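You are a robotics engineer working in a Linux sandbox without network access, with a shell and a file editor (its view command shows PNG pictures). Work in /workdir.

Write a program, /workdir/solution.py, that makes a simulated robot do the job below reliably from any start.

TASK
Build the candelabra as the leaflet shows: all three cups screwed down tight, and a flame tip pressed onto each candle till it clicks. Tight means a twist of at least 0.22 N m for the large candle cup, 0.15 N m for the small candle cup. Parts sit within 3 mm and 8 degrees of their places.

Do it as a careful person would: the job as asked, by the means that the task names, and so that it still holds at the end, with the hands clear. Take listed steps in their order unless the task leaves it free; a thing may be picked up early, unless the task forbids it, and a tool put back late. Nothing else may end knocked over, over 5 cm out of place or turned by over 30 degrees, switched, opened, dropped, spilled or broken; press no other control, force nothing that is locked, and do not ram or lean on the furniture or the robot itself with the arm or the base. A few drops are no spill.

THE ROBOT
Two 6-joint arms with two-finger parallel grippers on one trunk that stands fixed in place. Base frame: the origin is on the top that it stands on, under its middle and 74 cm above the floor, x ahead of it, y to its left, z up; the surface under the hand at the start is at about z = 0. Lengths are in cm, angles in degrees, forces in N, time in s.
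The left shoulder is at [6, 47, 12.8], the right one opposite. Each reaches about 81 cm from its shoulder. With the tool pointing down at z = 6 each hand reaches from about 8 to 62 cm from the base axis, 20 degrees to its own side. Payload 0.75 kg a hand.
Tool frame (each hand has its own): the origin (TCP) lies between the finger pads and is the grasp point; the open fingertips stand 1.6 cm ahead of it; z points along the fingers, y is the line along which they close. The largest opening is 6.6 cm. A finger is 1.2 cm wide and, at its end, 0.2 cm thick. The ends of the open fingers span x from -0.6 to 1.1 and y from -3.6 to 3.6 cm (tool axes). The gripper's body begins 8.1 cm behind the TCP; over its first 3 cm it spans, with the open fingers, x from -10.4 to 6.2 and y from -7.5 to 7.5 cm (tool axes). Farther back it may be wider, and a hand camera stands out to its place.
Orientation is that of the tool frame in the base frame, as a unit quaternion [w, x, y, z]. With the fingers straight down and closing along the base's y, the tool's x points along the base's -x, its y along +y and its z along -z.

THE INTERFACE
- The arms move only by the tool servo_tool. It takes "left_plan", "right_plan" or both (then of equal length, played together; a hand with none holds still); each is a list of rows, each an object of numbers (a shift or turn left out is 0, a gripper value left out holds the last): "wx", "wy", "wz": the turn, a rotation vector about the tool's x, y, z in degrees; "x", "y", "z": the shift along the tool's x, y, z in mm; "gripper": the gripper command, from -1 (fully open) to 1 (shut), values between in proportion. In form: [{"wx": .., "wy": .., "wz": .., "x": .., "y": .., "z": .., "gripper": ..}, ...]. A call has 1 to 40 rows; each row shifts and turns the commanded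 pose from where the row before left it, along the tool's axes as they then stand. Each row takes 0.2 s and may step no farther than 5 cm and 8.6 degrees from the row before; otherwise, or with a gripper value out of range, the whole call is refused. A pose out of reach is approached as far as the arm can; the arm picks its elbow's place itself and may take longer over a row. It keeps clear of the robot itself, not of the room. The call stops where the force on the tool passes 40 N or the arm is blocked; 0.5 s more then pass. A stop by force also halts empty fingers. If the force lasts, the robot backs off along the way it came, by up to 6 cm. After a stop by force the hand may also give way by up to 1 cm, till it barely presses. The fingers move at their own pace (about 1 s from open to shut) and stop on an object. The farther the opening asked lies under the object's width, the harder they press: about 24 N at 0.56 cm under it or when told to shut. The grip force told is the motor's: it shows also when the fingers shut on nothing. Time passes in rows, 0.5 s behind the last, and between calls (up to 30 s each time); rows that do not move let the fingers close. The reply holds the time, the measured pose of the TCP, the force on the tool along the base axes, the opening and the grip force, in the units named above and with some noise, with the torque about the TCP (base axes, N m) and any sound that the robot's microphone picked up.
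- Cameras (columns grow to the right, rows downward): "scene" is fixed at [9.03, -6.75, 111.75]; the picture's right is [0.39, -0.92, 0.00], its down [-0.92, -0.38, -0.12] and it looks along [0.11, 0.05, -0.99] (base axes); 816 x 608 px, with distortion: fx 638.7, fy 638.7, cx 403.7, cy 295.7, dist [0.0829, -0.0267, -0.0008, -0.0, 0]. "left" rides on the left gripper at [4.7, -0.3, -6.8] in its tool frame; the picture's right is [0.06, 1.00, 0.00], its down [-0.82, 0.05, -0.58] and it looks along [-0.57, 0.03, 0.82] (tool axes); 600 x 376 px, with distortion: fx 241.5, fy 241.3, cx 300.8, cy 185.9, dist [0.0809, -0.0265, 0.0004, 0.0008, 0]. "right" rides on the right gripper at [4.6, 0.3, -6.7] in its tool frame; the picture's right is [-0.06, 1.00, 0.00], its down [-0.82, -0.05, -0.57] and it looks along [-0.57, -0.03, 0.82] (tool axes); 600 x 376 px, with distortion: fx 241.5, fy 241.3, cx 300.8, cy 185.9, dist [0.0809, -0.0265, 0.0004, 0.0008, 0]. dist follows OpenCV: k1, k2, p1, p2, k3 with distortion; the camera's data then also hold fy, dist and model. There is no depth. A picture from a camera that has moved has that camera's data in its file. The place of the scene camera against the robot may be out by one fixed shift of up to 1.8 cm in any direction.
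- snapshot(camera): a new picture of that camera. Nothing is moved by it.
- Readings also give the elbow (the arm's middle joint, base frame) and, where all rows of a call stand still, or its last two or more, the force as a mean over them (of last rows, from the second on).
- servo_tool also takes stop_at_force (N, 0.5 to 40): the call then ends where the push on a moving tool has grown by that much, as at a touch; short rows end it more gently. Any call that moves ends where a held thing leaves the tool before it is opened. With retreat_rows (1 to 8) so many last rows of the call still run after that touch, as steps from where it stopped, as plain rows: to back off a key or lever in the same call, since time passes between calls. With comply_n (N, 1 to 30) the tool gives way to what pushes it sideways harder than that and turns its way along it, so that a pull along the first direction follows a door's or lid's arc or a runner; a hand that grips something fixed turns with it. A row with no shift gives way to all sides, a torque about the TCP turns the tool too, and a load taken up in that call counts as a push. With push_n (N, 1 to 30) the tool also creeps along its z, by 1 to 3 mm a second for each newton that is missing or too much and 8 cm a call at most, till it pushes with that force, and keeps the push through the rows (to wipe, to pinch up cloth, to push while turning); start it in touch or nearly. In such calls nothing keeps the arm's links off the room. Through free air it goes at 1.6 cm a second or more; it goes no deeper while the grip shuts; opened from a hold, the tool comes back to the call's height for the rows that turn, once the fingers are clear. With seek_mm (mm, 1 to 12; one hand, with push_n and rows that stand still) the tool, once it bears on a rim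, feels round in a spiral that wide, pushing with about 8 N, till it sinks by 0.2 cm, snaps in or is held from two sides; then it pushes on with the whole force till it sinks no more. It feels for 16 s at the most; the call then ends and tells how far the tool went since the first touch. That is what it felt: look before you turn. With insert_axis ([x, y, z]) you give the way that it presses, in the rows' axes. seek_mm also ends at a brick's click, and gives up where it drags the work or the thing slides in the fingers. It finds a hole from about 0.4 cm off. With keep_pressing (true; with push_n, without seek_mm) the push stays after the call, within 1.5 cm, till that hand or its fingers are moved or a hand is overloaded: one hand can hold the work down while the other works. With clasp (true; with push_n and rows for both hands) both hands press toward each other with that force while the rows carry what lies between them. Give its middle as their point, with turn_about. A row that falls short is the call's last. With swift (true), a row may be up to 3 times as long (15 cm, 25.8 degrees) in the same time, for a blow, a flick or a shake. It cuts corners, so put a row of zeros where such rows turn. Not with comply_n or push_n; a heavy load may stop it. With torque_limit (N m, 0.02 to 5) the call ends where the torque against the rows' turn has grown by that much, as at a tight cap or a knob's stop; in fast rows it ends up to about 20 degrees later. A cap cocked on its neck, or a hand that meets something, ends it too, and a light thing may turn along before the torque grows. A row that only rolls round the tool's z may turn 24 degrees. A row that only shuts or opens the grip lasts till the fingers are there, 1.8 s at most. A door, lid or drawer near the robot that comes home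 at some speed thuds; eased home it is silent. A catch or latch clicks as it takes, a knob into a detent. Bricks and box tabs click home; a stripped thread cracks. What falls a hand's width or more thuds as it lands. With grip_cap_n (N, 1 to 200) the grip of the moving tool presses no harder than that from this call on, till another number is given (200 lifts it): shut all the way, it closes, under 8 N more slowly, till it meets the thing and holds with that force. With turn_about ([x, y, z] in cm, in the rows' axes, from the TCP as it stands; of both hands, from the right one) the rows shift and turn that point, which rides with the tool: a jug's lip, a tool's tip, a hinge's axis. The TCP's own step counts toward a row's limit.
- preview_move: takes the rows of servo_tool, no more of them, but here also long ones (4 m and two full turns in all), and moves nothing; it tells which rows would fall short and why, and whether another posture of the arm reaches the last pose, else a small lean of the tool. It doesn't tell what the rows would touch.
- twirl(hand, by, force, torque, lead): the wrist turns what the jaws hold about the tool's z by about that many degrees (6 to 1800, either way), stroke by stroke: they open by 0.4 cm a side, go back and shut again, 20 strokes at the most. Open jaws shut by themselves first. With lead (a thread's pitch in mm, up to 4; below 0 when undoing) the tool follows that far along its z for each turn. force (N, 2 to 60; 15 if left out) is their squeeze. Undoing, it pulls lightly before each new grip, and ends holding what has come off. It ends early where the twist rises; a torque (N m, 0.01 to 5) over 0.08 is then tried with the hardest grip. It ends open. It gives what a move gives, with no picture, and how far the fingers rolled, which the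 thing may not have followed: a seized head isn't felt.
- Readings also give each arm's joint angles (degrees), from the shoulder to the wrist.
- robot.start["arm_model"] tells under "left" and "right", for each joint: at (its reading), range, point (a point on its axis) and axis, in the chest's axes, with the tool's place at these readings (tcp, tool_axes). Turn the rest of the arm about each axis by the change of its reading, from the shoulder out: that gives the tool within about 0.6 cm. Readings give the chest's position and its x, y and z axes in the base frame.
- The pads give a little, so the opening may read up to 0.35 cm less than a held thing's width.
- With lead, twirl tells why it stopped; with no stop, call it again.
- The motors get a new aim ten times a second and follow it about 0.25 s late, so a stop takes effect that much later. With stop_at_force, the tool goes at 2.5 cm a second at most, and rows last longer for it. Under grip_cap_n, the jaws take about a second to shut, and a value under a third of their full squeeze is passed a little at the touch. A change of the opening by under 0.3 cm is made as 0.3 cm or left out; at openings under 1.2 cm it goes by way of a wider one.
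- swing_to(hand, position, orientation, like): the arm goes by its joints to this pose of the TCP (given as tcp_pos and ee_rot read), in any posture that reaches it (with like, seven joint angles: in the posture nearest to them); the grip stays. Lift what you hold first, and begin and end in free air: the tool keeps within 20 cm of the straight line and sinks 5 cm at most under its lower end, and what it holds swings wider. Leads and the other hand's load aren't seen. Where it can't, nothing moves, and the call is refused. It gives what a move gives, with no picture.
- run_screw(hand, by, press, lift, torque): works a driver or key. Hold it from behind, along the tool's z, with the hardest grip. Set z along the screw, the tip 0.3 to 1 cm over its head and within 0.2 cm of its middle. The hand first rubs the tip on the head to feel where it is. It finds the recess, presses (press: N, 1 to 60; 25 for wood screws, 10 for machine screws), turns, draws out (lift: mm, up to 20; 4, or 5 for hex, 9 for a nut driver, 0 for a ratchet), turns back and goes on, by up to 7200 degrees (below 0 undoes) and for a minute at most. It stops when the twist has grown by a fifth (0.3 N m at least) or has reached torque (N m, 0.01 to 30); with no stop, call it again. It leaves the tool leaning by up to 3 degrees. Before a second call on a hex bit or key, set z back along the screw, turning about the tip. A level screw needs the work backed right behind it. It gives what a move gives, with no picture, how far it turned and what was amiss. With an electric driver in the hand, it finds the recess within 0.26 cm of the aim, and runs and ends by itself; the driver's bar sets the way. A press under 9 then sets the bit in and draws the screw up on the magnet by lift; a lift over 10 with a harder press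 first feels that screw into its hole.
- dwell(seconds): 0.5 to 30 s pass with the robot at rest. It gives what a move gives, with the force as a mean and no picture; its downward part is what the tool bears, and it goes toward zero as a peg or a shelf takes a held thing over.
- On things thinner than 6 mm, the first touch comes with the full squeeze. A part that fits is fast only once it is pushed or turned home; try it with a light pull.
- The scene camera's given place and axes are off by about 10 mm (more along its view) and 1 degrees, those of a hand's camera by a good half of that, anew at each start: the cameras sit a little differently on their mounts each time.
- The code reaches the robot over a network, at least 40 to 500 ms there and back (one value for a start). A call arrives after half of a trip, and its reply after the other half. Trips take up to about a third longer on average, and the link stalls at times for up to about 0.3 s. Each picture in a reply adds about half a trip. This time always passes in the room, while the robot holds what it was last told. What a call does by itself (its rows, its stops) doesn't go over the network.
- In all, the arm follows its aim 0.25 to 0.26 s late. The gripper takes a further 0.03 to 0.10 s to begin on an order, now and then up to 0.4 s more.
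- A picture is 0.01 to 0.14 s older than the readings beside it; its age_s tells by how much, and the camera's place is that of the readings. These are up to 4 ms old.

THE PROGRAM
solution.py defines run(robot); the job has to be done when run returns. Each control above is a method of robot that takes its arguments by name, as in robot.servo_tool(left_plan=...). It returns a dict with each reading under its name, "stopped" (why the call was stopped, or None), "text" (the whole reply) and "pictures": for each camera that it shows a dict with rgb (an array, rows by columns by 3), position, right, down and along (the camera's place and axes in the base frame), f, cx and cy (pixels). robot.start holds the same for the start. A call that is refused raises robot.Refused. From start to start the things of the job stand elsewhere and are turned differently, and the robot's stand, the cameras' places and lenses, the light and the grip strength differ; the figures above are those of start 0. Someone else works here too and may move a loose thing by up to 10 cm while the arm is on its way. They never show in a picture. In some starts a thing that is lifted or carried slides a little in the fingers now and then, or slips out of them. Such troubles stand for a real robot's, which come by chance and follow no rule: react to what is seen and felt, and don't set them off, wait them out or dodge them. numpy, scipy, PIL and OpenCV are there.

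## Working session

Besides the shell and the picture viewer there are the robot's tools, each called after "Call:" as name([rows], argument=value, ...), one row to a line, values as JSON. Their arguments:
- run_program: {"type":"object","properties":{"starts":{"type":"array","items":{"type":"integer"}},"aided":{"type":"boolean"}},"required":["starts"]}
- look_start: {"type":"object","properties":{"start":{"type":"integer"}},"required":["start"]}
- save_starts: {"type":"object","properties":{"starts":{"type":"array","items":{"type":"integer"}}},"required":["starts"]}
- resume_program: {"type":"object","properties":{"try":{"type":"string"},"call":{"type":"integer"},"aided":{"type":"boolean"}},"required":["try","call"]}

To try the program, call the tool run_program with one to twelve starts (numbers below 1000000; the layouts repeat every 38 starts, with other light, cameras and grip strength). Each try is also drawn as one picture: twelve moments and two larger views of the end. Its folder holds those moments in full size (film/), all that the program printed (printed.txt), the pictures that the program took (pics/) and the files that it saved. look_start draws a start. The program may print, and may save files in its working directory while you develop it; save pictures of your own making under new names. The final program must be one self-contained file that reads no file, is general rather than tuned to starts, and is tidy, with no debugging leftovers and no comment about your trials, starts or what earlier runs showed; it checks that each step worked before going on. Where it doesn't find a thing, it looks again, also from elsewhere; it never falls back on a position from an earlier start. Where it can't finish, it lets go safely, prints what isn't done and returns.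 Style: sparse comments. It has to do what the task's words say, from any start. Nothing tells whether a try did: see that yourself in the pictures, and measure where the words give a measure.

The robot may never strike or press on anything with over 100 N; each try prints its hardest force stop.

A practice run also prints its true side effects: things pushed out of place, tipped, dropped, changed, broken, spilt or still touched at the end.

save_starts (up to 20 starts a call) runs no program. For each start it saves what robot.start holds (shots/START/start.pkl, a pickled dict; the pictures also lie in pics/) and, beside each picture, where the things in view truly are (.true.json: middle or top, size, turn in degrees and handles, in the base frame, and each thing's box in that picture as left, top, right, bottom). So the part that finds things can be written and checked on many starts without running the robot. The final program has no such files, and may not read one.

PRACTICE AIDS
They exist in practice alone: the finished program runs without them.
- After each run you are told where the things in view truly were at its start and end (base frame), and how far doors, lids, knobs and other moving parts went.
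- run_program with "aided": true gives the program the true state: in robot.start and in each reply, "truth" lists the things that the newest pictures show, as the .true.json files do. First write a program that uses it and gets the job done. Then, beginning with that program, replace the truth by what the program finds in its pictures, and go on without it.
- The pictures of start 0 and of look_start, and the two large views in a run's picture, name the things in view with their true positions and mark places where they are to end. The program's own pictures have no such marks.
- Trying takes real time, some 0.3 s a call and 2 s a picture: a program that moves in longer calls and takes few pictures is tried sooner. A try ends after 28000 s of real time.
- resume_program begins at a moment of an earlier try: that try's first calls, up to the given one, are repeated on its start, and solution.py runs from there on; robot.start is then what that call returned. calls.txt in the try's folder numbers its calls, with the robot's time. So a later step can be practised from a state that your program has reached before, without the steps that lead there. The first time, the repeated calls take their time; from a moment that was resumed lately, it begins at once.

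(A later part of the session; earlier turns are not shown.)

```bash
cd /workdir && cat src/g_find.py src/f_plan.py
```

```text
# ---------------------------------------------------------------- finding the parts

CLOSE = (14, 11, 8, 6, 4, 3, 2, 1.5, 1.5)
RACK = 2.1
# A candle arm lies on one of its sides, or stands propped on its peg and its bend.
LYING = [turn(-4 * Y) @ turn(90 * X), turn(-4 * Y) @ turn(-90 * X), turn(28.5 * Y)]
RACKED = {'large pan': 2.03, 'small pan': 2.03, 'flame': 2.2}
COMPASS = ring(1, 0, np.pi / 8)[:, :2]
# Per kind: points that show dark, and plain ones to compare them with.
MARKS = {'hub': (corners((-SOCKET, SOCKET), [0], [2.8]), corners([0], (-SOCKET, SOCKET), [2.8])),
         'candle': (corners([0], [0], [6.55]), ring(0.7, 5.9, 0.6))}
CENTRES = {kind: (cloud.min(0) + cloud.max(0)) / 2 for kind, cloud in CLOUDS.items()}
SKINS = {kind: thinned(np.vstack([apply(T, shape.cloud) for shape, T in shapes if shape.tone == BRASS]), 0.6)
         for kind, shapes in SHAPES.items() if kind not in ('foot', 'candle')}


class Part:
    def __init__(self, kind, pose):
        self.kind, self.style, self.fast = kind, kind, False
        self.lay(pose, False)

    def lay(self, pose, steady=True):
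        """The part lies loose. If it is known how it rests, it can only shift and spin."""
        middle = CENTRES[self.kind]
        low = apply(pose, CLOUDS[self.kind])[:, 2].min()
        upright = abs(pose[2, 2]) > 0.9999 and self.kind != 'arm'
        rise, lean = (0.03 if low < 0.01 or self.kind in RACKED else 0.15, 0.2) if upright else (0.06, 1) if steady else (0.4, 20)
        spin = 20 * (self.kind == 'hub' or not upright)
        self.chain = [Var(shift(apply(pose, middle)), (1.5, 1.5, rise), (lean, lean, spin)), placed(pose, 0), shift(-middle)]

    def mount(self, host, offset, play, lean, spin):
        self.chain = host.chain + [Var(offset, play, (lean, lean, spin))]

    def ground(self):
        """Sets a part that is nearly on the table, or on its rack, right down on it."""
        pose, (attitudes, slack) = self.pose, (LYING, 12) if self.kind == 'arm' else ([np.eye(4), turn(180 * X)], 4.5)
        for frame in (shift(CENTRES[self.kind]) @ inv(T) for T in attitudes):
            if between((pose @ frame)[:3, 2], Z) < slack:
                pose = aligned(pose @ frame, Z) @ inv(frame)
        low = apply(pose, CLOUDS[self.kind])[:, 2].min()
        floor = 0 if low < 0.6 else RACKED.get(self.kind, low) if abs(low - RACK) < 0.5 else low
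        self.lay(shift((floor - low) * Z) @ pose, False)

    @property
    def pose(self):
        return resolve(self.chain)[0]

    @property
    def centre(self):
        return apply(self.pose, CENTRES[self.kind])

    def cloud(self):
        return apply(self.pose, CLOUDS[self.kind])

    def body(self, margin=None):
        return Body(SHAPES[self.kind], self.chain, margin)


class Spot:
    """A patch of a picture that may be a part."""

    def __init__(self, sight, pixels, height, clipped):
        self.sight, self.pixels, self.clipped = sight, pixels, clipped
        self.middle = (pixels.min(0) + pixels.max(0)) / 2
        self.place = sight.on_plane(self.middle, height)
        ray = self.place - sight.pose[:3, 3]
        self.far, self.steep = norm(ray), -unit(ray)[2]
        self.scale = ray @ sight.pose[:3, 2] / sight.focal[0]
        self.area = len(pixels) * self.scale ** 3 * sight.focal[0] / self.far
        self.worth = self.steep / self.far * (0.3 if clipped else 1) * min(self.area, 6) ** 0.5

    def usable(self):
        return self.steep > 0.45 and self.far < 55 and -6 < self.place[0] < 70 and -66 < self.place[1] < 56


def table_colour(sights):
    samples, grid = [], corners(range(6, 50, 2), range(-50, 42, 2), [0])
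    for sight in sights:
        seen = grid[sight.sees(grid)]
        samples += list(sample(sight.smooth, sight.project(seen)[None])[0]) if len(seen) else []
    return np.median(np.log(np.array(samples) + 4), 0)


def tints(sight):
    """How much brighter, redder and bluer than the table each pixel is."""
    red, green, blue = np.moveaxis(np.log(sight.smooth + 4) - sight.arm.table, 2, 0)
    return green, red - green, blue - green


def covered(sight, bodies, grow):
    mask, camera = np.zeros(sight.rgb.shape[:2], np.uint8), sight.pose
    for body in bodies:
        T = body.pose
        for shape, offset in body.shapes:
            points = apply(T @ offset, shape.cloud)
            points = points[unit(points - camera[:3, 3]) @ camera[:3, 2] > 0.3]
            if len(points) > 2:
                cv2.fillConvexPoly(mask, cv2.convexHull(sight.project(points, camera).round().astype(np.int32)), 1)
    return cv2.dilate(mask, np.ones((2 * grow + 1,) * 2, np.uint8)) > 0


def taken_up(sight, known, grow=2):
    """The pixels that the robot or a known part fills."""
    return covered(sight, [body for body in sight.bodies if body.margin is not None] + [part.body() for part in known], grow)


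def patches(mask, bridge=1):
    labels = ndimage.label(cv2.dilate(mask.astype(np.uint8), np.ones((bridge, bridge))), np.ones((3, 3)))[0] * mask
    return [np.argwhere(labels[box] == k + 1)[:, ::-1] + [box[1].start, box[0].start]
            for k, box in enumerate(ndimage.find_objects(labels))]


def brass_mask(sight):
    bright, red, blue = tints(sight)
    yellow = (bright > -1.5) & (red < 0.12 - 0.45 * blue)
    glint = (bright - cv2.morphologyEx(bright, cv2.MORPH_OPEN, np.ones((17, 17))) > 0.15) & (bright > 0.1)
    fringe = (yellow & (blue < -0.16) & (bright > -0.2)) | (glint & (red < -0.06))
    mask = ndimage.binary_dilation(yellow & (blue < -0.27), iterations=6, mask=fringe)
    return ndimage.binary_fill_holes(cv2.morphologyEx(mask.astype(np.uint8), cv2.MORPH_CLOSE, np.ones((3, 3))))


def brass_votes(sight, known):
    """1 on brass, -1 on other things and 0 on what is known or in the way."""
    blocked = taken_up(sight, known)
    blocked[[0, -1]] = blocked[:, [0, -1]] = True
    return np.where(blocked, 0, 2.0 * ndimage.binary_dilation(brass_mask(sight)) - 1).astype(np.float32)


def brass_spots(sight, known=()):
    blocked = taken_up(sight, known)
    mask = brass_mask(sight) & ~blocked
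    blocked[[0, -1]] = blocked[:, [0, -1]] = True
    sight.astray = ndimage.distance_transform_edt(~(mask | blocked)).astype(np.float32)
    beside = ndimage.binary_dilation(blocked)
    spots = [Spot(sight, P, 2.0, beside[P[:, 1], P[:, 0]].any()) for P in patches(mask, 3) if len(P) > 25]
    return [spot for spot in spots if spot.usable() and 0.9 < spot.area < 160]


def wick_spots(sight, known=()):
    """Small black dots on ivory, as the pin on a candle's top."""
    bright, _, blue = tints(sight)
    around = cv2.morphologyEx(bright, cv2.MORPH_CLOSE, np.ones((15, 15)))
    blocked = taken_up(sight, known, 1)
    spots = []
    for P in patches((around - bright > 0.45) & ~blocked):
        if 3 < len(P) < 250:
            spot = Spot(sight, P, 6.5, False)
            if spot.usable() and 0.12 < spot.area < 0.7 and (around - bright)[P[:, 1], P[:, 0]].max() > 0.8:
                rim = sight.project(ring(0.75, -0.4, 0.3) + spot.place)[None]
                if np.percentile(sample(blue, rim), 30) > -0.02 and np.percentile(sample(bright, rim), 20) > -0.45:
                    spots.append(spot)
    return spots


def pale_spots(sight, known):
    """Pale strips, as the upper side of a lying candle, each with its heading."""
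    bright, red, blue = tints(sight)
    spots = []
    for P in patches(ndimage.binary_opening((blue - red > 0.17) & (bright > -0.6) & ~taken_up(sight, known))):
        if len(P) > 25 and (spot := Spot(sight, P, 1.5, False)).usable() and 3 < spot.area < 22:
            points = sight.on_plane(P, 1.5)
            axes = np.linalg.eigh(np.cov(points.T))[1]
            _, width, length = np.ptp(points @ axes, axis=0)
            spot.heading = bearing(axes[:, 2])
            spots += [spot] * bool(4.5 < length < 9 and width < 3.5)
    return spots


def grouped(spots, radius):
    """Spots from different sights that lie on one thing, the best first."""
    groups = []
    for spot in sorted(spots, key=lambda s: -s.worth):
        home = next((g for g in groups if norm(g[0].place - spot.place) < radius), None)
        if home is None:
            groups.append([spot])
        elif all(other.sight is not spot.sight for other in home):
            home.append(spot)
    return groups


def attitudes(kind, fallen):
    if kind == 'arm':
        return [turn(Z * a) @ turn(Y * pitch) @ turn(X * roll) for a in range(0, 360, 30)
                for pitch in (-30, 0, 30) for roll in range(0, 360, 45)]
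    return [turn(Z * a) @ turn(X * lean) for a in range(0, 360, 20) for lean in (20, 90, 160)] if fallen else [np.eye(4)]


def mismatch(kind, poses, spots):
    """How far, in cm, a part at each pose is off the brass, and the spots are off the part."""
    points = np.einsum('nij,mj->nmi', poses[:, :3, :3], SKINS[kind]) + poses[:, None, :3, 3]
    misses = []
    for spot in spots:
        pixels = spot.sight.project(points)
        slip = (spot.middle - (pixels.min(1) + pixels.max(1)) / 2).clip(-2.5, 2.5) * (not spot.clipped)
        pixels += slip[:, None]
        short = ((spot.pixels @ COMPASS.T).max(0) - (pixels @ COMPASS.T).max(1)) * spot.scale
        astray = sample(spot.sight.astray, pixels).mean(1) * spot.scale
        extent = abs(short.clip(0 if spot.clipped else -0.7, 0.7)).mean(1)
        misses.append(np.minimum(extent * (0.4 if kind == 'arm' else 1) + 3 * astray, 0.9) + 0.3 * astray
                      + 0.1 * norm(slip, axis=1) * spot.scale)
    return np.mean(misses, 0)


def guesses(kind, spots, fallen):
    """The poses of a part that best match the spots, each after its mismatch."""
    poses = np.array(attitudes(kind, fallen) * 2)
    points = np.einsum('nij,mj->nmi', poses[:, :3, :3], SKINS[kind])
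    middle = (points.min(1) + points.max(1)) / 2
    floor = np.repeat([0, 1.0 if kind == 'arm' else RACK], len(poses) // 2)
    height = floor + middle[:, 2] - points[..., 2].min(1)
    eye, ray = spots[0].sight.pose[:3, 3], spots[0].sight.rays(spots[0].middle)
    poses[:, :3, 3] = eye + ray * ((height - eye[2]) / ray[2])[:, None] - middle
    dice, free = np.random.default_rng(0), kind == 'arm' or fallen
    poses = poses[mismatch(kind, poses, spots).argsort()[:24 if free else 3]]
    for spread in (0.8, 0.7, 0.6, 0.5, 0.4, 0.3, 0.25, 0.2, 0.15) if free else (0.4, 0.2):
        jitter = dice.normal(size=(23, 6)) * spread * [1, 1, free, 17 * free, 17 * free, 17 * free]
        nudges = np.array([np.eye(4)] + [motion(v) for v in jitter])
        pivots = np.array([shift(apply(T, CENTRES[kind])) for T in poses])[:, None]
        tries = pivots @ nudges @ np.linalg.inv(pivots) @ poses[:, None]
        misses = mismatch(kind, tries.reshape(-1, 4, 4), spots).reshape(len(poses), -1)
        poses = tries[np.arange(len(poses)), misses.argmin(1)]
    return list(zip(misses.min(1), poses))


def settle(part, sights, reaches=(7, 5, 4, 3, 2, 1.5, 1.5), others=()):
    """Fits one part in some sights and tells how well it matches."""
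    if not sights:
        return 0
    body = part.body()
    views = [sight.showing([body] + [other.body(0) for other in others]) for sight in sights]
    if part.kind == 'hub':
        part.chain[-1] = part.chain[-1] @ turn(Z * socket_bearing(part.pose, sights))
    score = Fit(views, reaches).score()
    if part.kind not in MARKS:
        return score
    shown = marked(part.kind, part.pose, views)
    if shown is None and not marked(part.kind, flipped(part.kind, part.pose), views):
        return score
    return score * (1.1 if shown else 0.3)


def facing(kind, pose, sights):
    mark = apply(pose, MARKS[kind][0][0])
    return [sight for sight in sights if unit(sight.pose[:3, 3] - mark) @ pose[:3, 2] > 0.35 * (kind == 'hub')]


def marked(kind, pose, sights):
    """Whether a part's dark marks show where this pose has them; None if no sight can tell."""
    if kind == 'hub':
        pose = pose @ turn(Z * socket_bearing(pose, sights))
    marks, plain = (apply(pose, points) for points in MARKS[kind])
    contrasts = []
    for sight in facing(kind, pose, sights):
        if sight.sees(marks).all():
            light, dark = (np.log(sample(sight.smooth, sight.project(P)[None])[..., 1] + 4) for P in (plain, marks))
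            contrasts.append(np.median(light) - dark.mean())
    return max(contrasts) > (0.4 if kind == 'hub' else 0.2) if contrasts else None


def socket_bearing(pose, sights):
    angles = np.array(sorted(range(-88, 90, 4), key=abs))
    holes = np.array([apply(pose @ turn(Z * a), corners((-SOCKET, SOCKET), (-0.2, 0.2), [2.75])) for a in angles])
    light = [np.log(sample(s.smooth, s.project(holes)) + 4).sum((1, 2)) for s in facing('hub', pose, sights)]
    return angles[np.sum(light, 0).argmin()]


def flipped(kind, T):
    return T @ shift(CENTRES[kind]) @ turn(X * 180) @ shift(-CENTRES[kind])


def hunches(sights, kinds, known, fallen):
    """Rough poses of parts that could be the unexplained things in the sights, each after its mismatch and kind."""
    if 'candle' in kinds:
        for group in grouped([spot for sight in sights for spot in wick_spots(sight, known)], 1.5):
            yield 0, 'candle', shift(group[0].place * [1, 1, 0])
        for spot, *_ in grouped([spot for sight in sights for spot in pale_spots(sight, known)] if fallen else [], 2):
            for lean in (90, -90):
                yield 0, 'candle', shift(spot.place - 0.5 * Z) @ turn(Z * spot.heading) @ turn(Y * lean) @ shift(-3.1 * Z)
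    kinds = sorted(set(kinds) & set(SKINS))
    for group in grouped([spot for sight in sights for spot in brass_spots(sight, known)] if kinds else [], 3.2):
        options = []
        for kind in kinds:
            poses = sorted(guesses(kind, group[:4], False), key=first)[:3]
            if fallen and kind != 'arm':
                poses += sorted(guesses(kind, group[:4], True), key=first)[:2]
                poses += [(miss, flipped(kind, T)) for miss, T in poses if kind != 'bead']
            options.append([(miss, kind, T) for miss, T in poses])
        yield from itertools.chain(*sorted(options, key=lambda poses: min(map(first, poses)))[:5])


def candidates(sights, kinds, known, fallen):
    """The hunches as fitted parts, each after its score."""
    found, slack = [], [(sight.hand[-1], sight.hand[-1].T) for sight in sights]
    for miss, kind, T in hunches(sights, kinds, known, fallen):
        if miss < 0.8:
            part = Part(kind, T)
            score = settle(part, best_views(sights, part.centre)) - 0.25 * miss - 0.04 * (kind != 'arm' and T[2, 2] < 1)
            found += [(score, part)] * bool(-0.6 < part.cloud()[:, 2].min() < RACK + 0.8)
            for var, before in slack:
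                var.T = before
    return found


def identify(sights, wanted, known, fallen):
    """Finds as many of the kinds wanted as the sights show, taking them off the list."""
    parts = []
    for _ in range(2):
        count = len(parts)
        for score, part in sorted(candidates(sights, wanted, known + parts, fallen) if wanted else [], key=first)[::-1]:
            if score > 0.5 and part.kind in wanted and all(norm(part.centre - p.centre) > 2.2 for p in known + parts):
                wanted.remove(part.kind)
                parts.append(part)
        if len(parts) == count:
            break
    return parts


def best_views(sights, point, count=4):
    views = [s for s in sights if s.sees(point + corners((-1, 1), (-1, 1), [0])).all()]
    return sorted(views, key=lambda s: norm(s.pose[:3, 3] - point))[:count]


def finger_sight(arm, sights):
    """The open fingers against a background blended from many sights."""
    view = copy.copy(sights[0])
    view.smooth = np.percentile([sight.smooth for sight in sights], 70, axis=0).astype(np.float32)
    view.chain = [arm.mount]
    view.bodies = [Body(fingers(WIDEST, FINGERS[:1]), []), Body(fingers(WIDEST, FINGERS[1:]), [], 0.05)]
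    return view


def bundle(sights, parts, extra, reaches):
    views = []
    for sight in sights:
        near = [part.body() for part in parts if norm(part.centre - sight.pose[:3, 3]) < 55]
        views.append(sight.showing(near))
    return Fit(views + extra, reaches)
# ---------------------------------------------------------------- keeping clear of things

def box_distance(points, boxes):
    """The least distance from some boxes to points given as three rows, below zero inside."""
    beyond = np.maximum(boxes[:, :, :1] - points, points - boxes[:, :, 1:])
    return (np.sqrt((np.maximum(beyond, 0) ** 2).sum(1)) + np.minimum(beyond.max(1), 0)).min(initial=99)


def seen_from(T, points):
    return T[:3, :3].T @ (points - T[:3, 3:])


class Blocked(Trouble):
    """There is no way to a posture."""


class Space:
    """Tells how much room an arm has among some points, and finds ways through them."""

    def __init__(self, arm, points, opening=None, load=None):
        self.arm, self.points, self.tall = arm, points.T.copy(), points[points[:, 2] > 8].T.copy()
        self.fingers = fingers(arm.opening if opening is None else opening)
        self.extremes = np.vstack([apply(T, hull.points) for hull, T in self.fingers + HOUSING])
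        if load is not None:
            self.fingers = self.fingers + [(Hull(load[ConvexHull(load).vertices][::3]), np.eye(4))]
            self.extremes = np.vstack([self.extremes, self.fingers[-1][0].points])
        self.span = max(10, norm(load, axis=1).max() + 4) if load is not None else 10

    def gaps(self, T):
        """Room round the fingers with their load, and round the gripper's housing."""
        near = self.points.compress(((self.points - apply(T, -9 * Z)[:, None]) ** 2).sum(0) < (self.span + 12) ** 2, 1)
        near = seen_from(T, near)
        front = near.compress((abs(near) < self.span).all(0), 1)
        heights = apply(T, self.extremes)[:, 2]
        low = self.extremes[:, 2] > -3
        return (min(heights[low].min(), *(hull.distance(front - F[:3, 3:]) for hull, F in self.fingers)),
                min(heights[~low].min(), box_distance(near, BOXES)))

    def forearm_gap(self, q):
        T = self.arm.frame(q, 3)
        return min(box_distance(seen_from(T, self.tall), FOREARM), apply(T, 30 * Z)[2] - 4)

    def room(self, q):
        return min(*self.gaps(self.arm.frame(q)), self.forearm_gap(q))

    def open_between(self, a, b, margin, ends):
        """Whether a straight move has the margin; round the ends it may be as tight as they are."""
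        sweep = abs(b - a) @ [1.0, 1.0, 0.9, 0.3, 0.4, 0.2] + 1e-6
        t = 0
        while True:
            q = a + (b - a) * min(t, 1)
            need = min(margin, *(tight - 0.2 + 0.05 * norm(q - end) for end, tight in ends))
            spare = self.room(q) - need
            if spare < 0 or t >= 1:
                return spare >= 0
            t += np.clip(spare, 1.0, 4.0) / sweep

    def route(self, goal):
        """Joint positions that lead to goal, with as wide a margin as can be had."""
        for margin in (2.0, 1.2, 0.6):
            path = self.search(self.arm.joints, goal, margin)
            if path:
                return path
        raise Blocked(f'the {self.arm.name} arm finds no free way')

    def search(self, start, goal, margin):
        ends = [(q, self.room(q)) for q in (start, goal)]

        def leg(a, b):
            stops = [a, *wrist_crossing(a, b), b]
            return stops[1:] if all(self.open_between(p, q, margin, ends) for p, q in zip(stops, stops[1:])) else None

        direct = leg(start, goal)
        if direct:
            return direct
        for hoist in np.outer((6, 12, 18), [0, 0, -1, 0, 1, 0]) if self.arm.laden else []:
            stops = [start, start + hoist, goal + hoist, goal]
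            if all(map(leg, stops, stops[1:])):
                return stops[1:]
        dice = np.random.default_rng(0)
        trees = [[(start, [start])], [(goal, [goal])]]
        for attempt in range(400):
            grown, other = trees[attempt % 2], trees[1 - attempt % 2]
            q, trail = grown[dice.integers(len(grown)) if attempt > 20 else 0]
            if dice.random() < 0.25:
                T = shift(dice.uniform(0, 14) * Z) @ self.arm.frame(q) @ shift(-dice.uniform(0, 8) * Z)
                new = nearest(self.arm.solutions(T), q)
                if new is None:
                    continue
            else:
                new = q + (other[0][0] - q) * dice.uniform(0, 0.6) + dice.normal(size=6) * [12, 8, 8, 10, 10, 10]
                new = new - np.array([0, 22, 4, 0, 0, 0]) * dice.random()
                new = np.clip(new, LIMITS[0] + [0, 0, 25, 5, 5, 5], LIMITS[1] - 8)
            if abs(new[4]) < 12 or self.room(new) < margin or not leg(q, new):
                continue
            grown.append((new, trail + [new]))
            for q, rest in sorted(other, key=lambda node: norm(node[0] - new))[:3]:
                if leg(new, q):
                    stops = (trail + [new] + rest[::-1])[::-1 if attempt % 2 else 1]
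                    path, i = [], 0
                    while i < len(stops) - 1:
                        j = next((j for j in range(len(stops) - 1, i + 1, -1) if leg(stops[i], stops[j])), i + 1)
                        path, i = path + wrist_crossing(stops[i], stops[j]) + [stops[j]], j
                    return path
        return None


def wrist_crossing(a, b):
    """Two stops that take the wrist through straight by its middle joint alone."""
    if a[4] * b[4] >= 0:
        return []
    middle = a + (b - a) * a[4] / (a[4] - b[4])
    return [np.r_[middle[:4], np.sign(q[4]) * 9, middle[5]] for q in (a, b)]


def strain(q):
    """How ill a posture suits fine work: stretched, wrist near straight, or near a joint's end."""
    spare = np.minimum(q - LIMITS[0], LIMITS[1] - q)
    return (max(0, 60 - q[2]) / 20) ** 2 + (max(0, 28 - abs(q[4])) / 8) ** 2 + ((20 - spare).clip(0) ** 2).sum() / 200
```

```bash
cd /workdir && cat src/e_arm.py; cat dev/off.py dev/plansim.py dev/t1.py dev/t2.py dev/harness.py dev/whole.py
```

```text
# ---------------------------------------------------------------- the arms

AXES = (Z, Y, Y, Z, Y, Z)
LINKS = [shift(v) for v in (0, 0, (6, 0, 30), (0, 0, 30), 0, 0)]
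HAND = shift((0, 0, 20))
LIMITS = np.array([[-175, -104, 2, -175, -105, -175], [175, 70, 178, 175, 126, 175]])
FRICTION = np.array([0.35, 0.8, 0.6, 0.4, 0.3, 0.6])
SWAYS = 1.8 * unit(corners(*[range(-2, 3)] * 3))


class Trouble(Exception):
    """A step did not work out."""


def forward(q, count=6):
    T = np.eye(4)
    for link, axis, angle in zip(LINKS[:count], AXES, q):
        T = T @ link @ turn(axis * angle)
    return T @ HAND if count == 6 else T


def backward(T):
    """Joint angles, with the wrist bent either way, for a tool pose seen from the shoulder."""
    (x, y, z), upper = (T[:3, 3] - 20 * T[:3, 2]).tolist(), math.hypot(6, 30)
    bend = (x * x + y * y + z * z - upper ** 2 - 900) / (60 * upper)
    if abs(bend) > 1:
        return []
    bend, lean, swing = math.acos(bend), math.atan2(6, 30), math.atan2(y, x)
    rise = math.atan2(math.hypot(x, y), z) - math.atan2(30 * math.sin(bend), upper + 30 * math.cos(bend))
    c, s, u, v = math.cos(swing), math.sin(swing), math.cos(rise + bend), math.sin(rise + bend)
    M = (np.array([[c * u, s * u, -v], [-s, c, 0], [c * v, s * v, u]]) @ T[:3, :3]).tolist()
    wrist = math.atan2(M[1][2], M[0][2]), math.atan2(math.hypot(M[0][2], M[1][2]), M[2][2]), math.atan2(M[2][1], -M[2][0])
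    *q, a, b, c = map(math.degrees, (swing, rise - lean, bend + lean, *wrist))
    return [np.array([*q, a, b, c]), np.array([*q, wrap(a + 180), -b, wrap(c + 180)])]


def nearest(options, q):
    return min(options, key=lambda other: abs(other - q).sum(), default=None)


class Link:
    """The line to the robot, with its latest readings."""

    def __init__(self, robot):
        self.robot, self.readings, self.clicks = robot, robot.start, 0

    def call(self, name, **arguments):
        try:
            reply = getattr(self.robot, name)(**arguments)
        except self.robot.Refused as refusal:
            raise Trouble(f'{name} was refused: {refusal}') from refusal
        if 'left_tcp_pos' in reply:
            self.readings = reply
        self.clicks += any(sound in str(reply.get('heard')) for sound in ('click', 'snap'))
        return reply


class Arm:
    """One arm. 'Read' poses are the robot's own; all others are corrected by the calibration."""

    def __init__(self, link, name, side):
        self.link, self.name, self.side = link, name, side
        self.shoulder = shift((6, 47 * side, 12.8))
        self.base = Var(self.shoulder, (0.5, 0.3, 0.1), 0.5)
        self.offsets = [Var(np.eye(4), 0, 2 * axis) for axis in AXES]
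        self.mount = Var(inv(self.read) @ told_pose(link.readings['pictures'][name]), 0.6, 0.3)
        self.correction = np.zeros(6)
        self.held = self.hold = self.table = self.last_sight = None
        self.way_out = []
        self.radius = 51  # Farther out than this the shoulder can hold the foot, but not raise it.
        self.forget_aim()

    @property
    def read(self):
        w, x, y, z = self.link.readings[self.name + '_ee_rot']
        T = shift(self.link.readings[self.name + '_tcp_pos'])
        T[:3, :3] = Rotation.from_quat([x, y, z, w]).as_matrix()
        return T

    @property
    def joints(self):
        mirror = -self.side
        return np.delete(self.link.readings[self.name + '_joint angles'], 2) * [mirror, 1, 1, mirror, 1, mirror]

    @property
    def opening(self):
        return self.link.readings[self.name + '_gripper_width']

    @property
    def torque(self):
        return self.link.readings[self.name + '_wrist_torque'][2]

    @property
    def pose(self):
        return resolve(self.chain())[0]

    @property
    def laden(self):
        return self.held is not None and self.held.kind == 'foot'

    def span(self, point):
        return norm(point[:2] - self.shoulder[:2, 3])

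    def chain(self):
        q, links = self.joints, [self.base]
        for link, axis, angle, offset in zip(LINKS, AXES, q, self.offsets):
            links += [link @ turn(axis * angle), offset]
        return links + [HAND @ inv(self.shoulder @ forward(q)) @ self.read]

    def calibration(self):
        return [self.base, self.mount, *self.offsets]

    def adopt_calibration(self):
        self.correction = np.array([twist(offset.T)[3:] @ axis for offset, axis in zip(self.offsets, AXES)])

    def frame(self, q, count=6):
        return self.base.T @ forward(q + self.correction, count)

    def solutions(self, T, margin=4):
        options = [q - self.correction for q in backward(inv(self.base.T) @ T)]
        return [q for q in options if q[2] > 20 and np.minimum(q - LIMITS[0], LIMITS[1] - q).min() > margin]

    def posture(self, T, like):
        q = nearest(self.solutions(T, 1), like)
        if q is None or abs(q - like).max() > 70:
            raise Trouble(f'the {self.name} arm does not reach that far')
        return q

    def lead(self, q):
        """The motors' aim that holds the joints at q against the weight."""
        return q - [0, 0.025 * np.hypot(*forward(q, 4)[:2, 3]), 0.55, 0, 0, 0] - self.laden * np.array([0, 1.2, 1, 0, 1, 0])

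    def forget_aim(self):
        self.aim = self.shoulder @ forward(self.lead(self.joints))

    def play(self, aims, **options):
        """Sends the motors' aim through these read poses. False if the robot stopped short."""
        steps = [twist(inv(A) @ B) * [10, 10, 10, 1, 1, 1] for A, B in zip([self.aim] + aims, aims)]
        rows = [dict(zip(('x', 'y', 'z', 'wx', 'wy', 'wz'), map(float, step))) for step in steps]
        for k in range(0, len(rows), 40):
            reply = self.link.call('servo_tool', **{self.name + '_plan': rows[k:k + 40]}, **options)
            if reply['stopped']:
                self.forget_aim()
                if 'left the tool' in reply['stopped']:
                    raise Trouble(f'the {self.name} hand lost its load')
                return False
        self.aim = aims[-1]
        return True

    def travel(self, goal):
        """Moves the joints straight to goal. False if they came to rest elsewhere."""
        q, lead = self.lead(self.joints), self.lead(goal)
        if q[4] * goal[4] < 0:
            self.swing(lead)
            return abs(self.joints - goal).max() < 8
        tracked = nearest(backward(inv(self.shoulder) @ self.aim), q)
        if tracked is not None and abs(tracked - q).max() < 5:
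            q = q + np.clip(tracked - q, -FRICTION, FRICTION)
        self.aim = self.shoulder @ forward(q)
        dense = [forward(q + (lead - q) * t) for t in np.linspace(0, 1, 9)]
        pace = max(max(norm(d[:3]) / 4, norm(d[3:]) / 7.5) for d in (twist(inv(A) @ B) for A, B in zip(dense, dense[1:])))
        count = int((3 if self.laden else 1) * max(8 * pace, abs(lead - q).max() / 10)) + 1
        shares = np.r_[0.35, np.arange(1, count), count - 0.35, count, count] / count
        if not self.play([self.shoulder @ forward(q + (lead - q) * t) for t in shares]):
            self.radius -= 4 * self.laden
            raise Trouble('the arm met something on its way')
        note('travel', self, goal)
        return abs(self.joints - goal).max() < 8

    def swing(self, q):
        T = self.shoulder @ forward(q)
        like = np.insert(q * [-self.side, 1, 1, -self.side, 1, -self.side], 2, 0)
        orientation = np.roll(Rotation.from_matrix(T[:3, :3]).as_quat(), 1)
        self.link.call('swing_to', hand=self.name, position=T[:3, 3].tolist(), orientation=orientation.tolist(), like=like.tolist())
        self.aim = T
        note('travel', self, q, 1)

    def push(self, shift_by, turn_by=np.zeros(3), pace=2.0, **options):
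        """Shifts and turns the aim by so much, in base axes."""
        q = self.joints
        back = (self.shoulder @ forward(q) @ inv(self.frame(q)))[:3, :3]
        goal = placed(turn(back @ turn_by) @ self.aim, self.aim[:3, 3] + back @ shift_by)
        count = int(max(norm(shift_by) / pace, norm(turn_by) / 7)) + 1
        return self.play([blend(self.aim, goal, (k + 1) / count) for k in range(count)], **options)

    def error(self, goal, point=np.zeros(3)):
        """The shift that a point in tool axes still has to make, and the tool's turn, in base axes."""
        now = self.pose
        return apply(goal, point) - apply(now, point), twist(goal @ inv(now))[3:]

    def slide(self, goal, within=0.3, pace=2.0):
        """Goes straight to a pose nearby."""
        for _ in range(4):
            gap, angle = self.error(goal)
            if norm(gap) > 12 or norm(angle) > 30:
                raise Trouble('the hand is not where it should be')
            if norm(gap) < within and norm(angle) < 1:
                return
            if not self.push(gap, angle, pace):
                raise Trouble('the hand met something')

    def sway(self, goal, way, point):
        """A turn per cm of approach that keeps every joint moving, so that none sticks and lags."""
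        centre = shift(apply(goal, point))
        moves = [np.eye(4), shift(-way)] + [centre @ turn(axis) @ inv(centre) for axis in (X, Y, Z)]
        postures = [nearest(self.solutions(M @ goal, -20), self.joints) for M in moves]
        if any(q is None for q in postures):
            return np.zeros(3)
        rates = np.array(postures[1:]) - postures[0]
        return SWAYS[abs(rates[0] + SWAYS @ rates[1:])[:, :5].min(1).argmax()]

    def creep(self, goal, way, distances, point=np.zeros(3), free=0.0, give=0.3, sway=np.zeros(3), leak=0.0):
        """Closes in on goal along a way, in steps that keep a point of the tool on its line.

        Nearer than free, it stops where the tool falls behind by give. Returns the distance left.
        """
        due = self.error(goal, point)[0] @ way
        for count, distance in enumerate(distances):
            gap, angle = self.error(goal, point)
            left, gain = gap @ way, 0.8 if count < 3 else 0.55
            if due <= free and left - due > give:
                return left
            ahead = due - distance + (left - due) * (gain if due > free else leak)
            angle = 0.5 * gain * (angle + sway * due) + sway * (distance - due)
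            swing = np.cross(np.radians(angle), self.pose[:3, :3] @ point)
            if not self.push(gain * (gap - left * way) + ahead * way - swing, angle, 0.5):
                raise Trouble('the hand met something')
            note('creep', self, goal, point, way, distance)
            due = distance
        return self.error(goal, point)[0] @ way

    def feel(self, goal, point):
        """Shoves a point of the tool, which bears on a rim, about goal until it sinks in."""
        start = self.error(goal, point)[0][2]
        for _ in range(8):
            gap, angle = self.error(goal, point)
            note('creep', self, goal, point, -Z, 9)
            if gap[2] > start + 0.2:
                return
            swing = np.cross(np.radians(0.2 * angle), self.pose[:3, :3] @ point)
            self.push(0.15 * unit(gap * [1, 1, 0]) - swing, 0.2 * angle, 0.05)

    def rock(self, point, lean):
        """Rocks the tool once round, about a point in its axes."""
        pivot = shift(apply(self.aim, point))
        self.play([pivot @ turn(v) @ inv(pivot) @ self.aim for v in [*ring(lean, 0, 0.8 * lean), lean * X, 0 * X]])

    def press(self, way, force, rows=2, **options):
        """Lets the robot push along a way with this force."""
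        axis = (way @ self.pose[:3, :3]).tolist()
        reply = self.link.call('servo_tool', **{self.name + '_plan': [{}] * rows}, push_n=force, insert_axis=axis, **options)
        self.forget_aim()
        return reply

    def roll(self, angle, pace, sink=0.0, **options):
        """Turns the last joint alone, by pace a row."""
        shares = np.linspace(0, 1, int(abs(angle) / pace) + 2)[1:]
        return self.play([self.aim @ turn(Z * angle * t) @ shift(Z * sink * t) for t in shares], **options)

    def grip(self, opening, force=200):
        if abs(opening - self.opening) < 0.1:
            return
        plan = [{'gripper': float(np.clip(1 - 2 * opening / WIDEST, -1, 1))}]
        self.link.call('servo_tool', **{self.name + '_plan': plan}, grip_cap_n=force)

    def look(self):
        """A new picture, and the chain to the hand as it stood then."""
        picture = self.link.call('snapshot', camera=self.name)['pictures'][self.name]
        hand = self.chain() + [Var(np.eye(4), 0.08, 0.15)]
        sight = Sight(picture, hand + [self.mount], [Body(fingers(self.opening), hand, 0.06)])
        sight.arm, sight.hand, self.last_sight = self, hand, sight
        return sight

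    def imagine(self, T, blockers=()):
        """The camera's view if the tool stood at T."""
        view = copy.copy(self.last_sight)
        view.chain = [T, self.mount]
        view.bodies = [Body(fingers(self.opening), [T], 0.2), *blockers]
        if self.held:
            view.bodies.append(Body(SHAPES[self.held.kind], [T, self.hold], 0.2))
        return view

    def body(self):
        return Body(fingers(self.opening) + HOUSING, self.chain(), 0.15)

    def bodies(self):
        forearm = Body(turned(Hull(corners(*FOREARM[0]))), [self.frame(self.joints, 3)], 0.15)
        return [self.body(), forearm] + ([Body(SHAPES[self.held.kind], [self.pose, self.hold], 0)] if self.held else [])

    def holds(self, part):
        return abs(self.opening - GRIPS[part.style].width) < 0.5

    def hold_links(self, swing):
        grip = shift(GRIPS[self.held.style].point)
        point = shift((self.hold @ grip)[:3, 3])
        spin = {'hub': 3 * Z, 'arm': (0, swing / 2, 3), 'bend': (swing + 3, 2, 0)}.get(self.held.style, 0)
        return [Var(point, 0.3, (1, swing, 1)), Var(inv(point) @ self.hold @ grip, 0, spin), inv(grip)]

    def load(self):
        return apply(self.hold, CLOUDS[self.held.kind]) if self.held else None

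    def cloud(self):
        forearm = np.vstack([ring(4, z, 2.5) for z in np.arange(-4, 33, 2.5)])
        points = np.vstack([apply(T, hull.cloud) for hull, T in self.body().shapes])
        if self.held:
            points = np.vstack([points, self.load()])
        return thinned(np.vstack([apply(self.pose, points), apply(self.frame(self.joints, 3), forearm)]), 0.8)


def told_pose(picture):
    u, _, v = np.linalg.svd(np.column_stack([picture['right'], picture['down'], picture['along']]))
    T = shift(picture['position'])
    T[:3, :3] = u @ v
    return T
import sys,os; sys.path.insert(0,'/workdir/dev'); os.chdir('/tmp')
from harness import *
import harness
class R:
    start={}
    class Refused(Exception): pass
    def preview_move(**k): return {'text':'every row is in reach','stopped':None}
def load(path):
    b=restore(R,path); b.link.readings=pickle.load(open('/workdir/runs/'+path,'rb'))[0].link.readings; return b
def setq(arm,q):
    T=arm.shoulder@forward(q); r=arm.link.readings; m=-arm.side
    r[arm.name+'_joint angles']=list(np.insert(np.array(q)*[m,1,1,m,1,m],2,0)); r[arm.name+'_tcp_pos']=list(T[:3,3]); r[arm.name+'_ee_rot']=list(np.roll(Rotation.from_matrix(T[:3,:3]).as_quat(),1)); arm.aim=T
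def desc(p): return p and f"{p.arm.name} {p.style} c{p.cost:.1f} tilt{between(-p.grip[:3,2],Z):.0f} to {p.pose[:3,3].round(1)} pick {p.pick} put {p.put}"
def topview(b,paths=()):
    k=7; im=np.full((90*k,140*k,3),30,np.uint8)
    def px(p): return int((70-p[1])*k),int((80-p[0])*k)
    for p in b.fixed: cv2.circle(im,px(p),2,(int(min(255,70+p[2]*12)),)*3,-1)
    for q in b.parts:
        for p in q.cloud(): cv2.circle(im,px(p),1,(0,160,255),-1)
    for P in paths:
        for p in P: cv2.circle(im,px(p),2,(0,255,0),-1)
    cv2.imwrite('/workdir/v/a.png',im)
import sys; sys.path.insert(0,'/workdir/dev')
from off import *
import core
core.note=lambda *a:None
def stub(b,log):
    def take(plan,part): plan.arm.held,plan.arm.hold=part,inv(plan.grip); log.append(f'{part.kind}:{plan.arm.name[0]} c{plan.cost:.0f} t{between(-plan.grip[:3,2],Z):.0f}')
    def set_down(plan):
        part=plan.arm.held; P=plan.pose
        if 'pan' in part.kind and P[2,2]<.9: P=shift(P[:3,3]*[1,1,0])
        part.lay(P); plan.arm.held=None; log[-1]+=f'>{P[:2,3].round()} {between(P[:3,2],Z):.0f}'
    b.take=take; b.lift=lambda arm:None; b.set_down=set_down
LEANS={'small cup':(87,87,180),'large cup':(87,87,55,180),'vase':(106,80,180),'bead':(180,),'hub':(90,180),'upper column':(90,),'small pan':(180,),'large pan':(180,),'candle':(90,),'flame':(90,100),'arm':(90,-90)}
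def case(run,number,seed):
    b=load(f'{run}/ck_{number-1}.pkl'); step=STEPS[number-1]; dice=np.random.default_rng(seed); log=[]; stub(b,log)
    for a in b.arms: setq(a,station(a,*REST))
    for p in b.loose(step.kind)[1:]: p.kind=p.kind
    part=b.loose(step.kind)[0]; lean=dice.choice(LEANS[step.kind]); tree=cKDTree(b.obstacles(part))
    while True:
        spot=np.array([dice.uniform(6,50),dice.uniform(-35,35),0]); h=dice.uniform(0,360)
        T=laid(step.kind,spot,[turn(X*lean) if step.kind=='arm' else turn(Y*lean)],[turn(Z*h)])[0]; part.lay(T)
        if tree.query(part.cloud())[0].min()>.6 and cKDTree(b.obstacles(part)[:,:2]).query(spot[:2])[0]>1.2: break
    t=time.process_time()
    try: b.fetch([part],b.seat(step)); res='ok'
    except Trouble as e: res='FAIL '+str(e)[:14]
    print(run[-2:],number,seed,step.kind,spot[:2].round(),'h',round(h),'lean',lean,res,f'{time.process_time()-t:.0f}s',log,flush=True); return b,part,step
if __name__=='__main__':
    for seed in range(int(sys.argv[1]),int(sys.argv[2])):
        d=np.random.default_rng(seed+999); run='042_start'+str(d.choice([48,58,65,70,72,74,42])); n=int(d.choice(eval(sys.argv[3]) if len(sys.argv)>3 else range(1,19)))
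        if os.path.exists(f'/workdir/runs/{run}/ck_{n-1}.pkl'): case(run,n,seed)
import sys; sys.path.insert(0,'/workdir/dev')
from plansim import *
for ck in sys.argv[1:]:
    b=load(ck); log=[]; stub(b,log)
    for a in b.arms: setq(a,station(a,*REST))
    print(ck,'site',b.site[:3,3].round(1),'hub',round(bearing(b.work[3].pose[:,0])),[(p.centre.round(1),p.pose[2,:3].round(2)) for p in b.loose('arm')])
    while len(b.work)<9:
        step=STEPS[len(b.work)-1]; t=time.process_time()
        try:
            plan=b.fetch(b.loose('arm'),b.seat(step)); part=plan.arm.held; host=b.work[step.host]
            part.mount(host,inv(host.pose)@plan.pose,0.04,1,1.5); b.work.append(part); plan.arm.held=None
            print(' ok',log,round(time.process_time()-t)); log.clear()
        except Trouble as e: print(' FAIL',e,log,round(time.process_time()-t)); break
import sys; sys.path.insert(0,'/workdir/dev')
from plansim import *
for run in sys.argv[1:]:
    b=load(run+'/ck_survey.pkl'); log=[]; stub(b,log)
    for a in b.arms: setq(a,station(a,*REST))
    foot=b.loose('foot')[0]; p0=foot.pose[:3,3].copy(); plans=[]
    core.note=lambda w,*a: plans.append(a[1]) if w=='plan' and a[0].kind=='foot' else None
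    t=time.process_time()
    try: b.prepare()
    except Trouble as e: print(run,'FAIL',e)
    print(run,p0.round(1),'->',b.site[:3,3].round(1),[round(a.span(p0)) for a in b.arms],log,[(p.pick.round(),p.put.round()) for p in plans],round(time.process_time()-t))
import sys; sys.path.insert(0,'/workdir/dev')
from core import *
import resource,core,traceback,io
LOG=[]; STATE=dict(truth=None,n=0,k=0,keep=True); DBG=open('debug.txt','w',buffering=1)
def dbg(*a): print(f"#{STATE['n']}",*[round(float(x),2) if isinstance(x,(float,np.floating)) else x for x in a],file=DBG)
_call=Link.call
def call(self,name,**k):
    r=_call(self,name,**k); STATE['n']+=1
    if r.get('truth'): STATE['truth']=r['truth']
    if r['stopped']: dbg('STOP',name,r['stopped'])
    for key in r:
        if 'sound' in key or 'heard' in key: dbg('SOUND',key,r[key])
    STATE['last']=r
    if name=='snapshot' and STATE['keep']: LOG.append(dict(n=STATE['n'],cam=k['camera'],pic=r['pictures'][k['camera']],state={a:b for a,b in self.readings.items() if a not in('pictures','text','truth')},truth=r.get('truth')))
    return r
Link.call=call
def save(robot): pickle.dump(dict(start=robot.start,log=LOG),open('log.pkl','wb'))
def pic(name,ims):
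    sheet(ims,min(3,len(ims)),f"n{STATE['n']:04d}_{name.replace(' ','_')}.jpg")
def truth(kind,near=None):
    T=[t for t in STATE['truth'] or [] if KIND.get(t['name'])==kind]
    if near is not None: T.sort(key=lambda t:norm(t['centre']-near))
    return [(t['centre'],t['yaw'],t.get('tilt')) for t in T]
def dump(tag,views):
    if any(k in tag for k in STATE.get('dump',())):
        with open(f"v{STATE['n']:04d}_{tag.replace(' ','_')}.pkl",'wb') as f: Packer(f).dump(views)
def note(what,*a):
    if what=='resight':
        kind,score,sight,part=a; dump('see_'+kind,[sight.showing([part.body()])]); dbg(what,kind,score,part.centre,'tilt',between(part.pose[:3,2],Z),truth(kind,part.centre)[:1]); pic('see_'+kind,[overlay(sight,[part.body()],k=1,box=(0,0,600,376))])
    elif what=='hold':
        arm,score,view,d,swing=a; H=STATE.setdefault('holds',[]); H.append((score,d,overlay(view,k=1.5,box=(0,0,600,376)),view))
        if swing>1:
            best=max(H,key=first); dbg(what,arm.held.kind,np.array([h[0] for h in H]),'open',arm.opening,best[1]); pic('hold_'+arm.held.kind,[best[2]]); dump('hold_'+arm.held.kind,[best[3]]); H.clear()
    elif what=='gauge':
        arm,fit,views,host,point,links,work=a
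        dbg(what,' '.join(f'{p.kind[:1]}{p.kind[6:7]}{fit.score(b)*100:.0f}' for p,b in work.items()),'foot',twist(inv(host.chain[0].prior)@host.chain[0].T),*(['held',[round(float(fit.score(v.bodies[-1])),2) for v in views],twist(inv(links[0].prior)@links[0].T),'doubt',10*fit.doubt(host.chain,views[0].hand+links,point)] if links else []))
        dump('gauge_'+(arm.held.kind if links else 'work'),views); pic('gauge_'+(arm.held.kind if links else 'work'),[overlay(v,k=1.5,box=(0,0,600,376)) for v in views])
    elif what=='travel':
        if abs(a[0].joints-a[1]).max()>4: dbg('TRAVEL',len(a)>2,a[0].joints,a[1])
    elif what=='creep':
        arm,goal,point,way,d=a
        if STATE.get('creep') is True or (arm.held and arm.held.kind in STATE.get('creep',()) and arm.way_out and way[2]<-.6):
            gap,ang=arm.error(goal,point); l=gap@way; dbg('  c',d,l,(10*(gap-l*way))[:2].round(1),ang.round(1),arm.link.readings[arm.name+'_force'][2])
    elif what=='plan':
        part,p,direct=a; dbg('PLAN',part.kind,part.centre,p.arm.name,p.style,direct,'cost',p.cost,'tilt',between(-p.grip[:3,2],Z),'fall',p.fall,p.pose[:3,3],p.pick.round() if p.pick is not None else None,p.put.round())
    elif what=='entered':
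        arm,d=a; dbg(what,d,truth(arm.held.kind,arm.pose[:3,3])[:1],truth('foot'))
    elif what=='confirm':
        part,score,e=a; dbg('CONFIRM',part.kind,score,e,part.centre,truth(part.kind,part.centre)[:1],truth('foot'))
    elif what=='braced':
        arm,c,T,q=a; dbg(what,arm.name,c,q.round(),'tilt',between(T[:3,2],-Z),'err',*arm.error(T,1.6*Z),arm.link.readings[arm.name+'_force'],truth('foot'))
    elif what=='fine': arm,n=a; dbg('  f',arm.joints[5],arm.torque,n,[t[1:] for t in truth(arm.held.kind,arm.pose[:3,3])[:1]+truth('foot')+truth('hub')])
    elif what=='reply': brief(a[0])
    elif what=='checkpoint':
        if a[1]=='survey':
            save(a[0].link.robot); LOG.clear(); STATE['keep']=False; dbg('SURVEY missing',a[0].missing(),[(p.kind,p.centre) for p in a[0].parts if p.kind in ('foot','arm')])
        checkpoint(a[0],'survey' if a[1]=='survey' else str(len(a[0].work)-1))
    elif what=='trouble': dbg('TROUBLE',a[1],'|',' < '.join(f.name for f in traceback.extract_tb(a[1].__traceback__)[::-1]))
    elif what=='found':
        dbg('FOUND',[(*f,truth(f[0],f[1])[:1]) for f in a[0]],'missing',a[1]); dump('found',a[2][-8:]) if STATE.get('lost',0)<4 and (a[0] or a[1]) and len(a[2])!=22 else 0; STATE['lost']=STATE.get('lost',0)+bool(a[0] or a[1]); pic('found',[overlay(s,[p.body() for p in a[3]],k=1,box=(0,0,600,376)) for s in a[2][-6:]])
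    elif what=='bundle': dbg(what,[round(sum(h for s,b,h,n in a[0].hits if s.arm.name==nm)/sum(n for s,b,h,n in a[0].hits if s.arm.name==nm),2) for nm in('left','right')])
    elif what=='review':
        if a[1]<.55: dbg(what,*a)
    else: dbg(what,*a)
core.note=note
def checkpoint(b,name):
    b.link.call('dwell',seconds=.5); link=b.link; r=link.robot; rd=link.readings; link.robot=None; link.readings={k:v for k,v in rd.items() if k!='pictures'}
    pickle.dump((b,STATE['n']),open(f'ck_{name}.pkl','wb')); link.robot=r; link.readings=rd; dbg('CHECKPOINT',name,'cpu',time.process_time(),'t',rd['time'],time.strftime('%H:%M'),'MB',resource.getrusage(0).ru_maxrss//1024)
def restore(robot,path):
    b,STATE['n']=pickle.load(open('/workdir/runs/'+path,'rb')); b.link.robot=robot; b.link.readings=robot.start; STATE['truth']=robot.start.get('truth'); b.__class__=Builder
    if b.work and b.work[0].chain[1][2,3]==-15:
        v=b.work[0].chain[0]; v.T=v.prior=v.T@shift(-3*Z); v.spread=np.array([.4,.4,.15,.5,.5,2]); b.work[0].chain[1][2,3]=-12; b.site=shift(-12*Z)@level(v.T)
        if len(b.work)>3: h=b.work[3].chain[-1]; h.spread[5]=0; h.prior=placed(aligned(h.T,Z),h.prior[:3,3])
    b.__dict__.setdefault('failed',[])
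    for p in b.parts: p.__dict__.setdefault('fast',False); p.__dict__.setdefault('style',p.kind)
    for a in b.arms: a.__dict__.setdefault('radius',51)
    return b
_route=Space.route
def route(self,goal,*a,**k):
    t=time.process_time()
    try: return _route(self,goal,*a,**k)
    except Trouble:
        link=self.arm.link; r=link.robot; link.robot=None; pickle.dump((self,goal),open(f"route_{STATE['n']}.pkl",'wb')); link.robot=r; raise
    finally:
        if time.process_time()-t>3: dbg('slow route',time.process_time()-t)
Space.route=route
def brief(r,*more):
    dbg('REPLY',r['stopped'],{k:v for k,v in r.items() if not k.startswith(('left_','right_','chest')) and 'joints allow' not in k and k not in('text','truth','pictures','stopped')},*[(k,r[k]) for k in more])

def build(b,first=0,last=18):
    for n in range(first,last+1):
        b.attempt(b.fit,n) if n else b.attempt(b.prepare)
        checkpoint(b,str(n))
class Timeout(BaseException): pass
def deadline(seconds):
    import signal
    def bang(*a): raise Timeout()
    try: signal.signal(signal.SIGALRM,bang); signal.alarm(int(seconds))
    except ValueError: dbg('no alarm')
    STATE['until']=time.time()+seconds
_call2=Link.call
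def call2(self,name,**k):
    if time.time()>STATE.get('until',1e99): raise Timeout()
    return _call2(self,name,**k)
Link.call=call2
import sys; sys.path.insert(0,'/workdir/dev')
import harness
def run(robot):
    harness.STATE.update(creep=('arm','flame','candle'),dump=('found','gauge_small pan','gauge_flame')); harness.deadline(5400)
    try: harness.run(robot)
    except (Exception,harness.Timeout): harness.dbg(harness.traceback.format_exc()); print('crashed')
```

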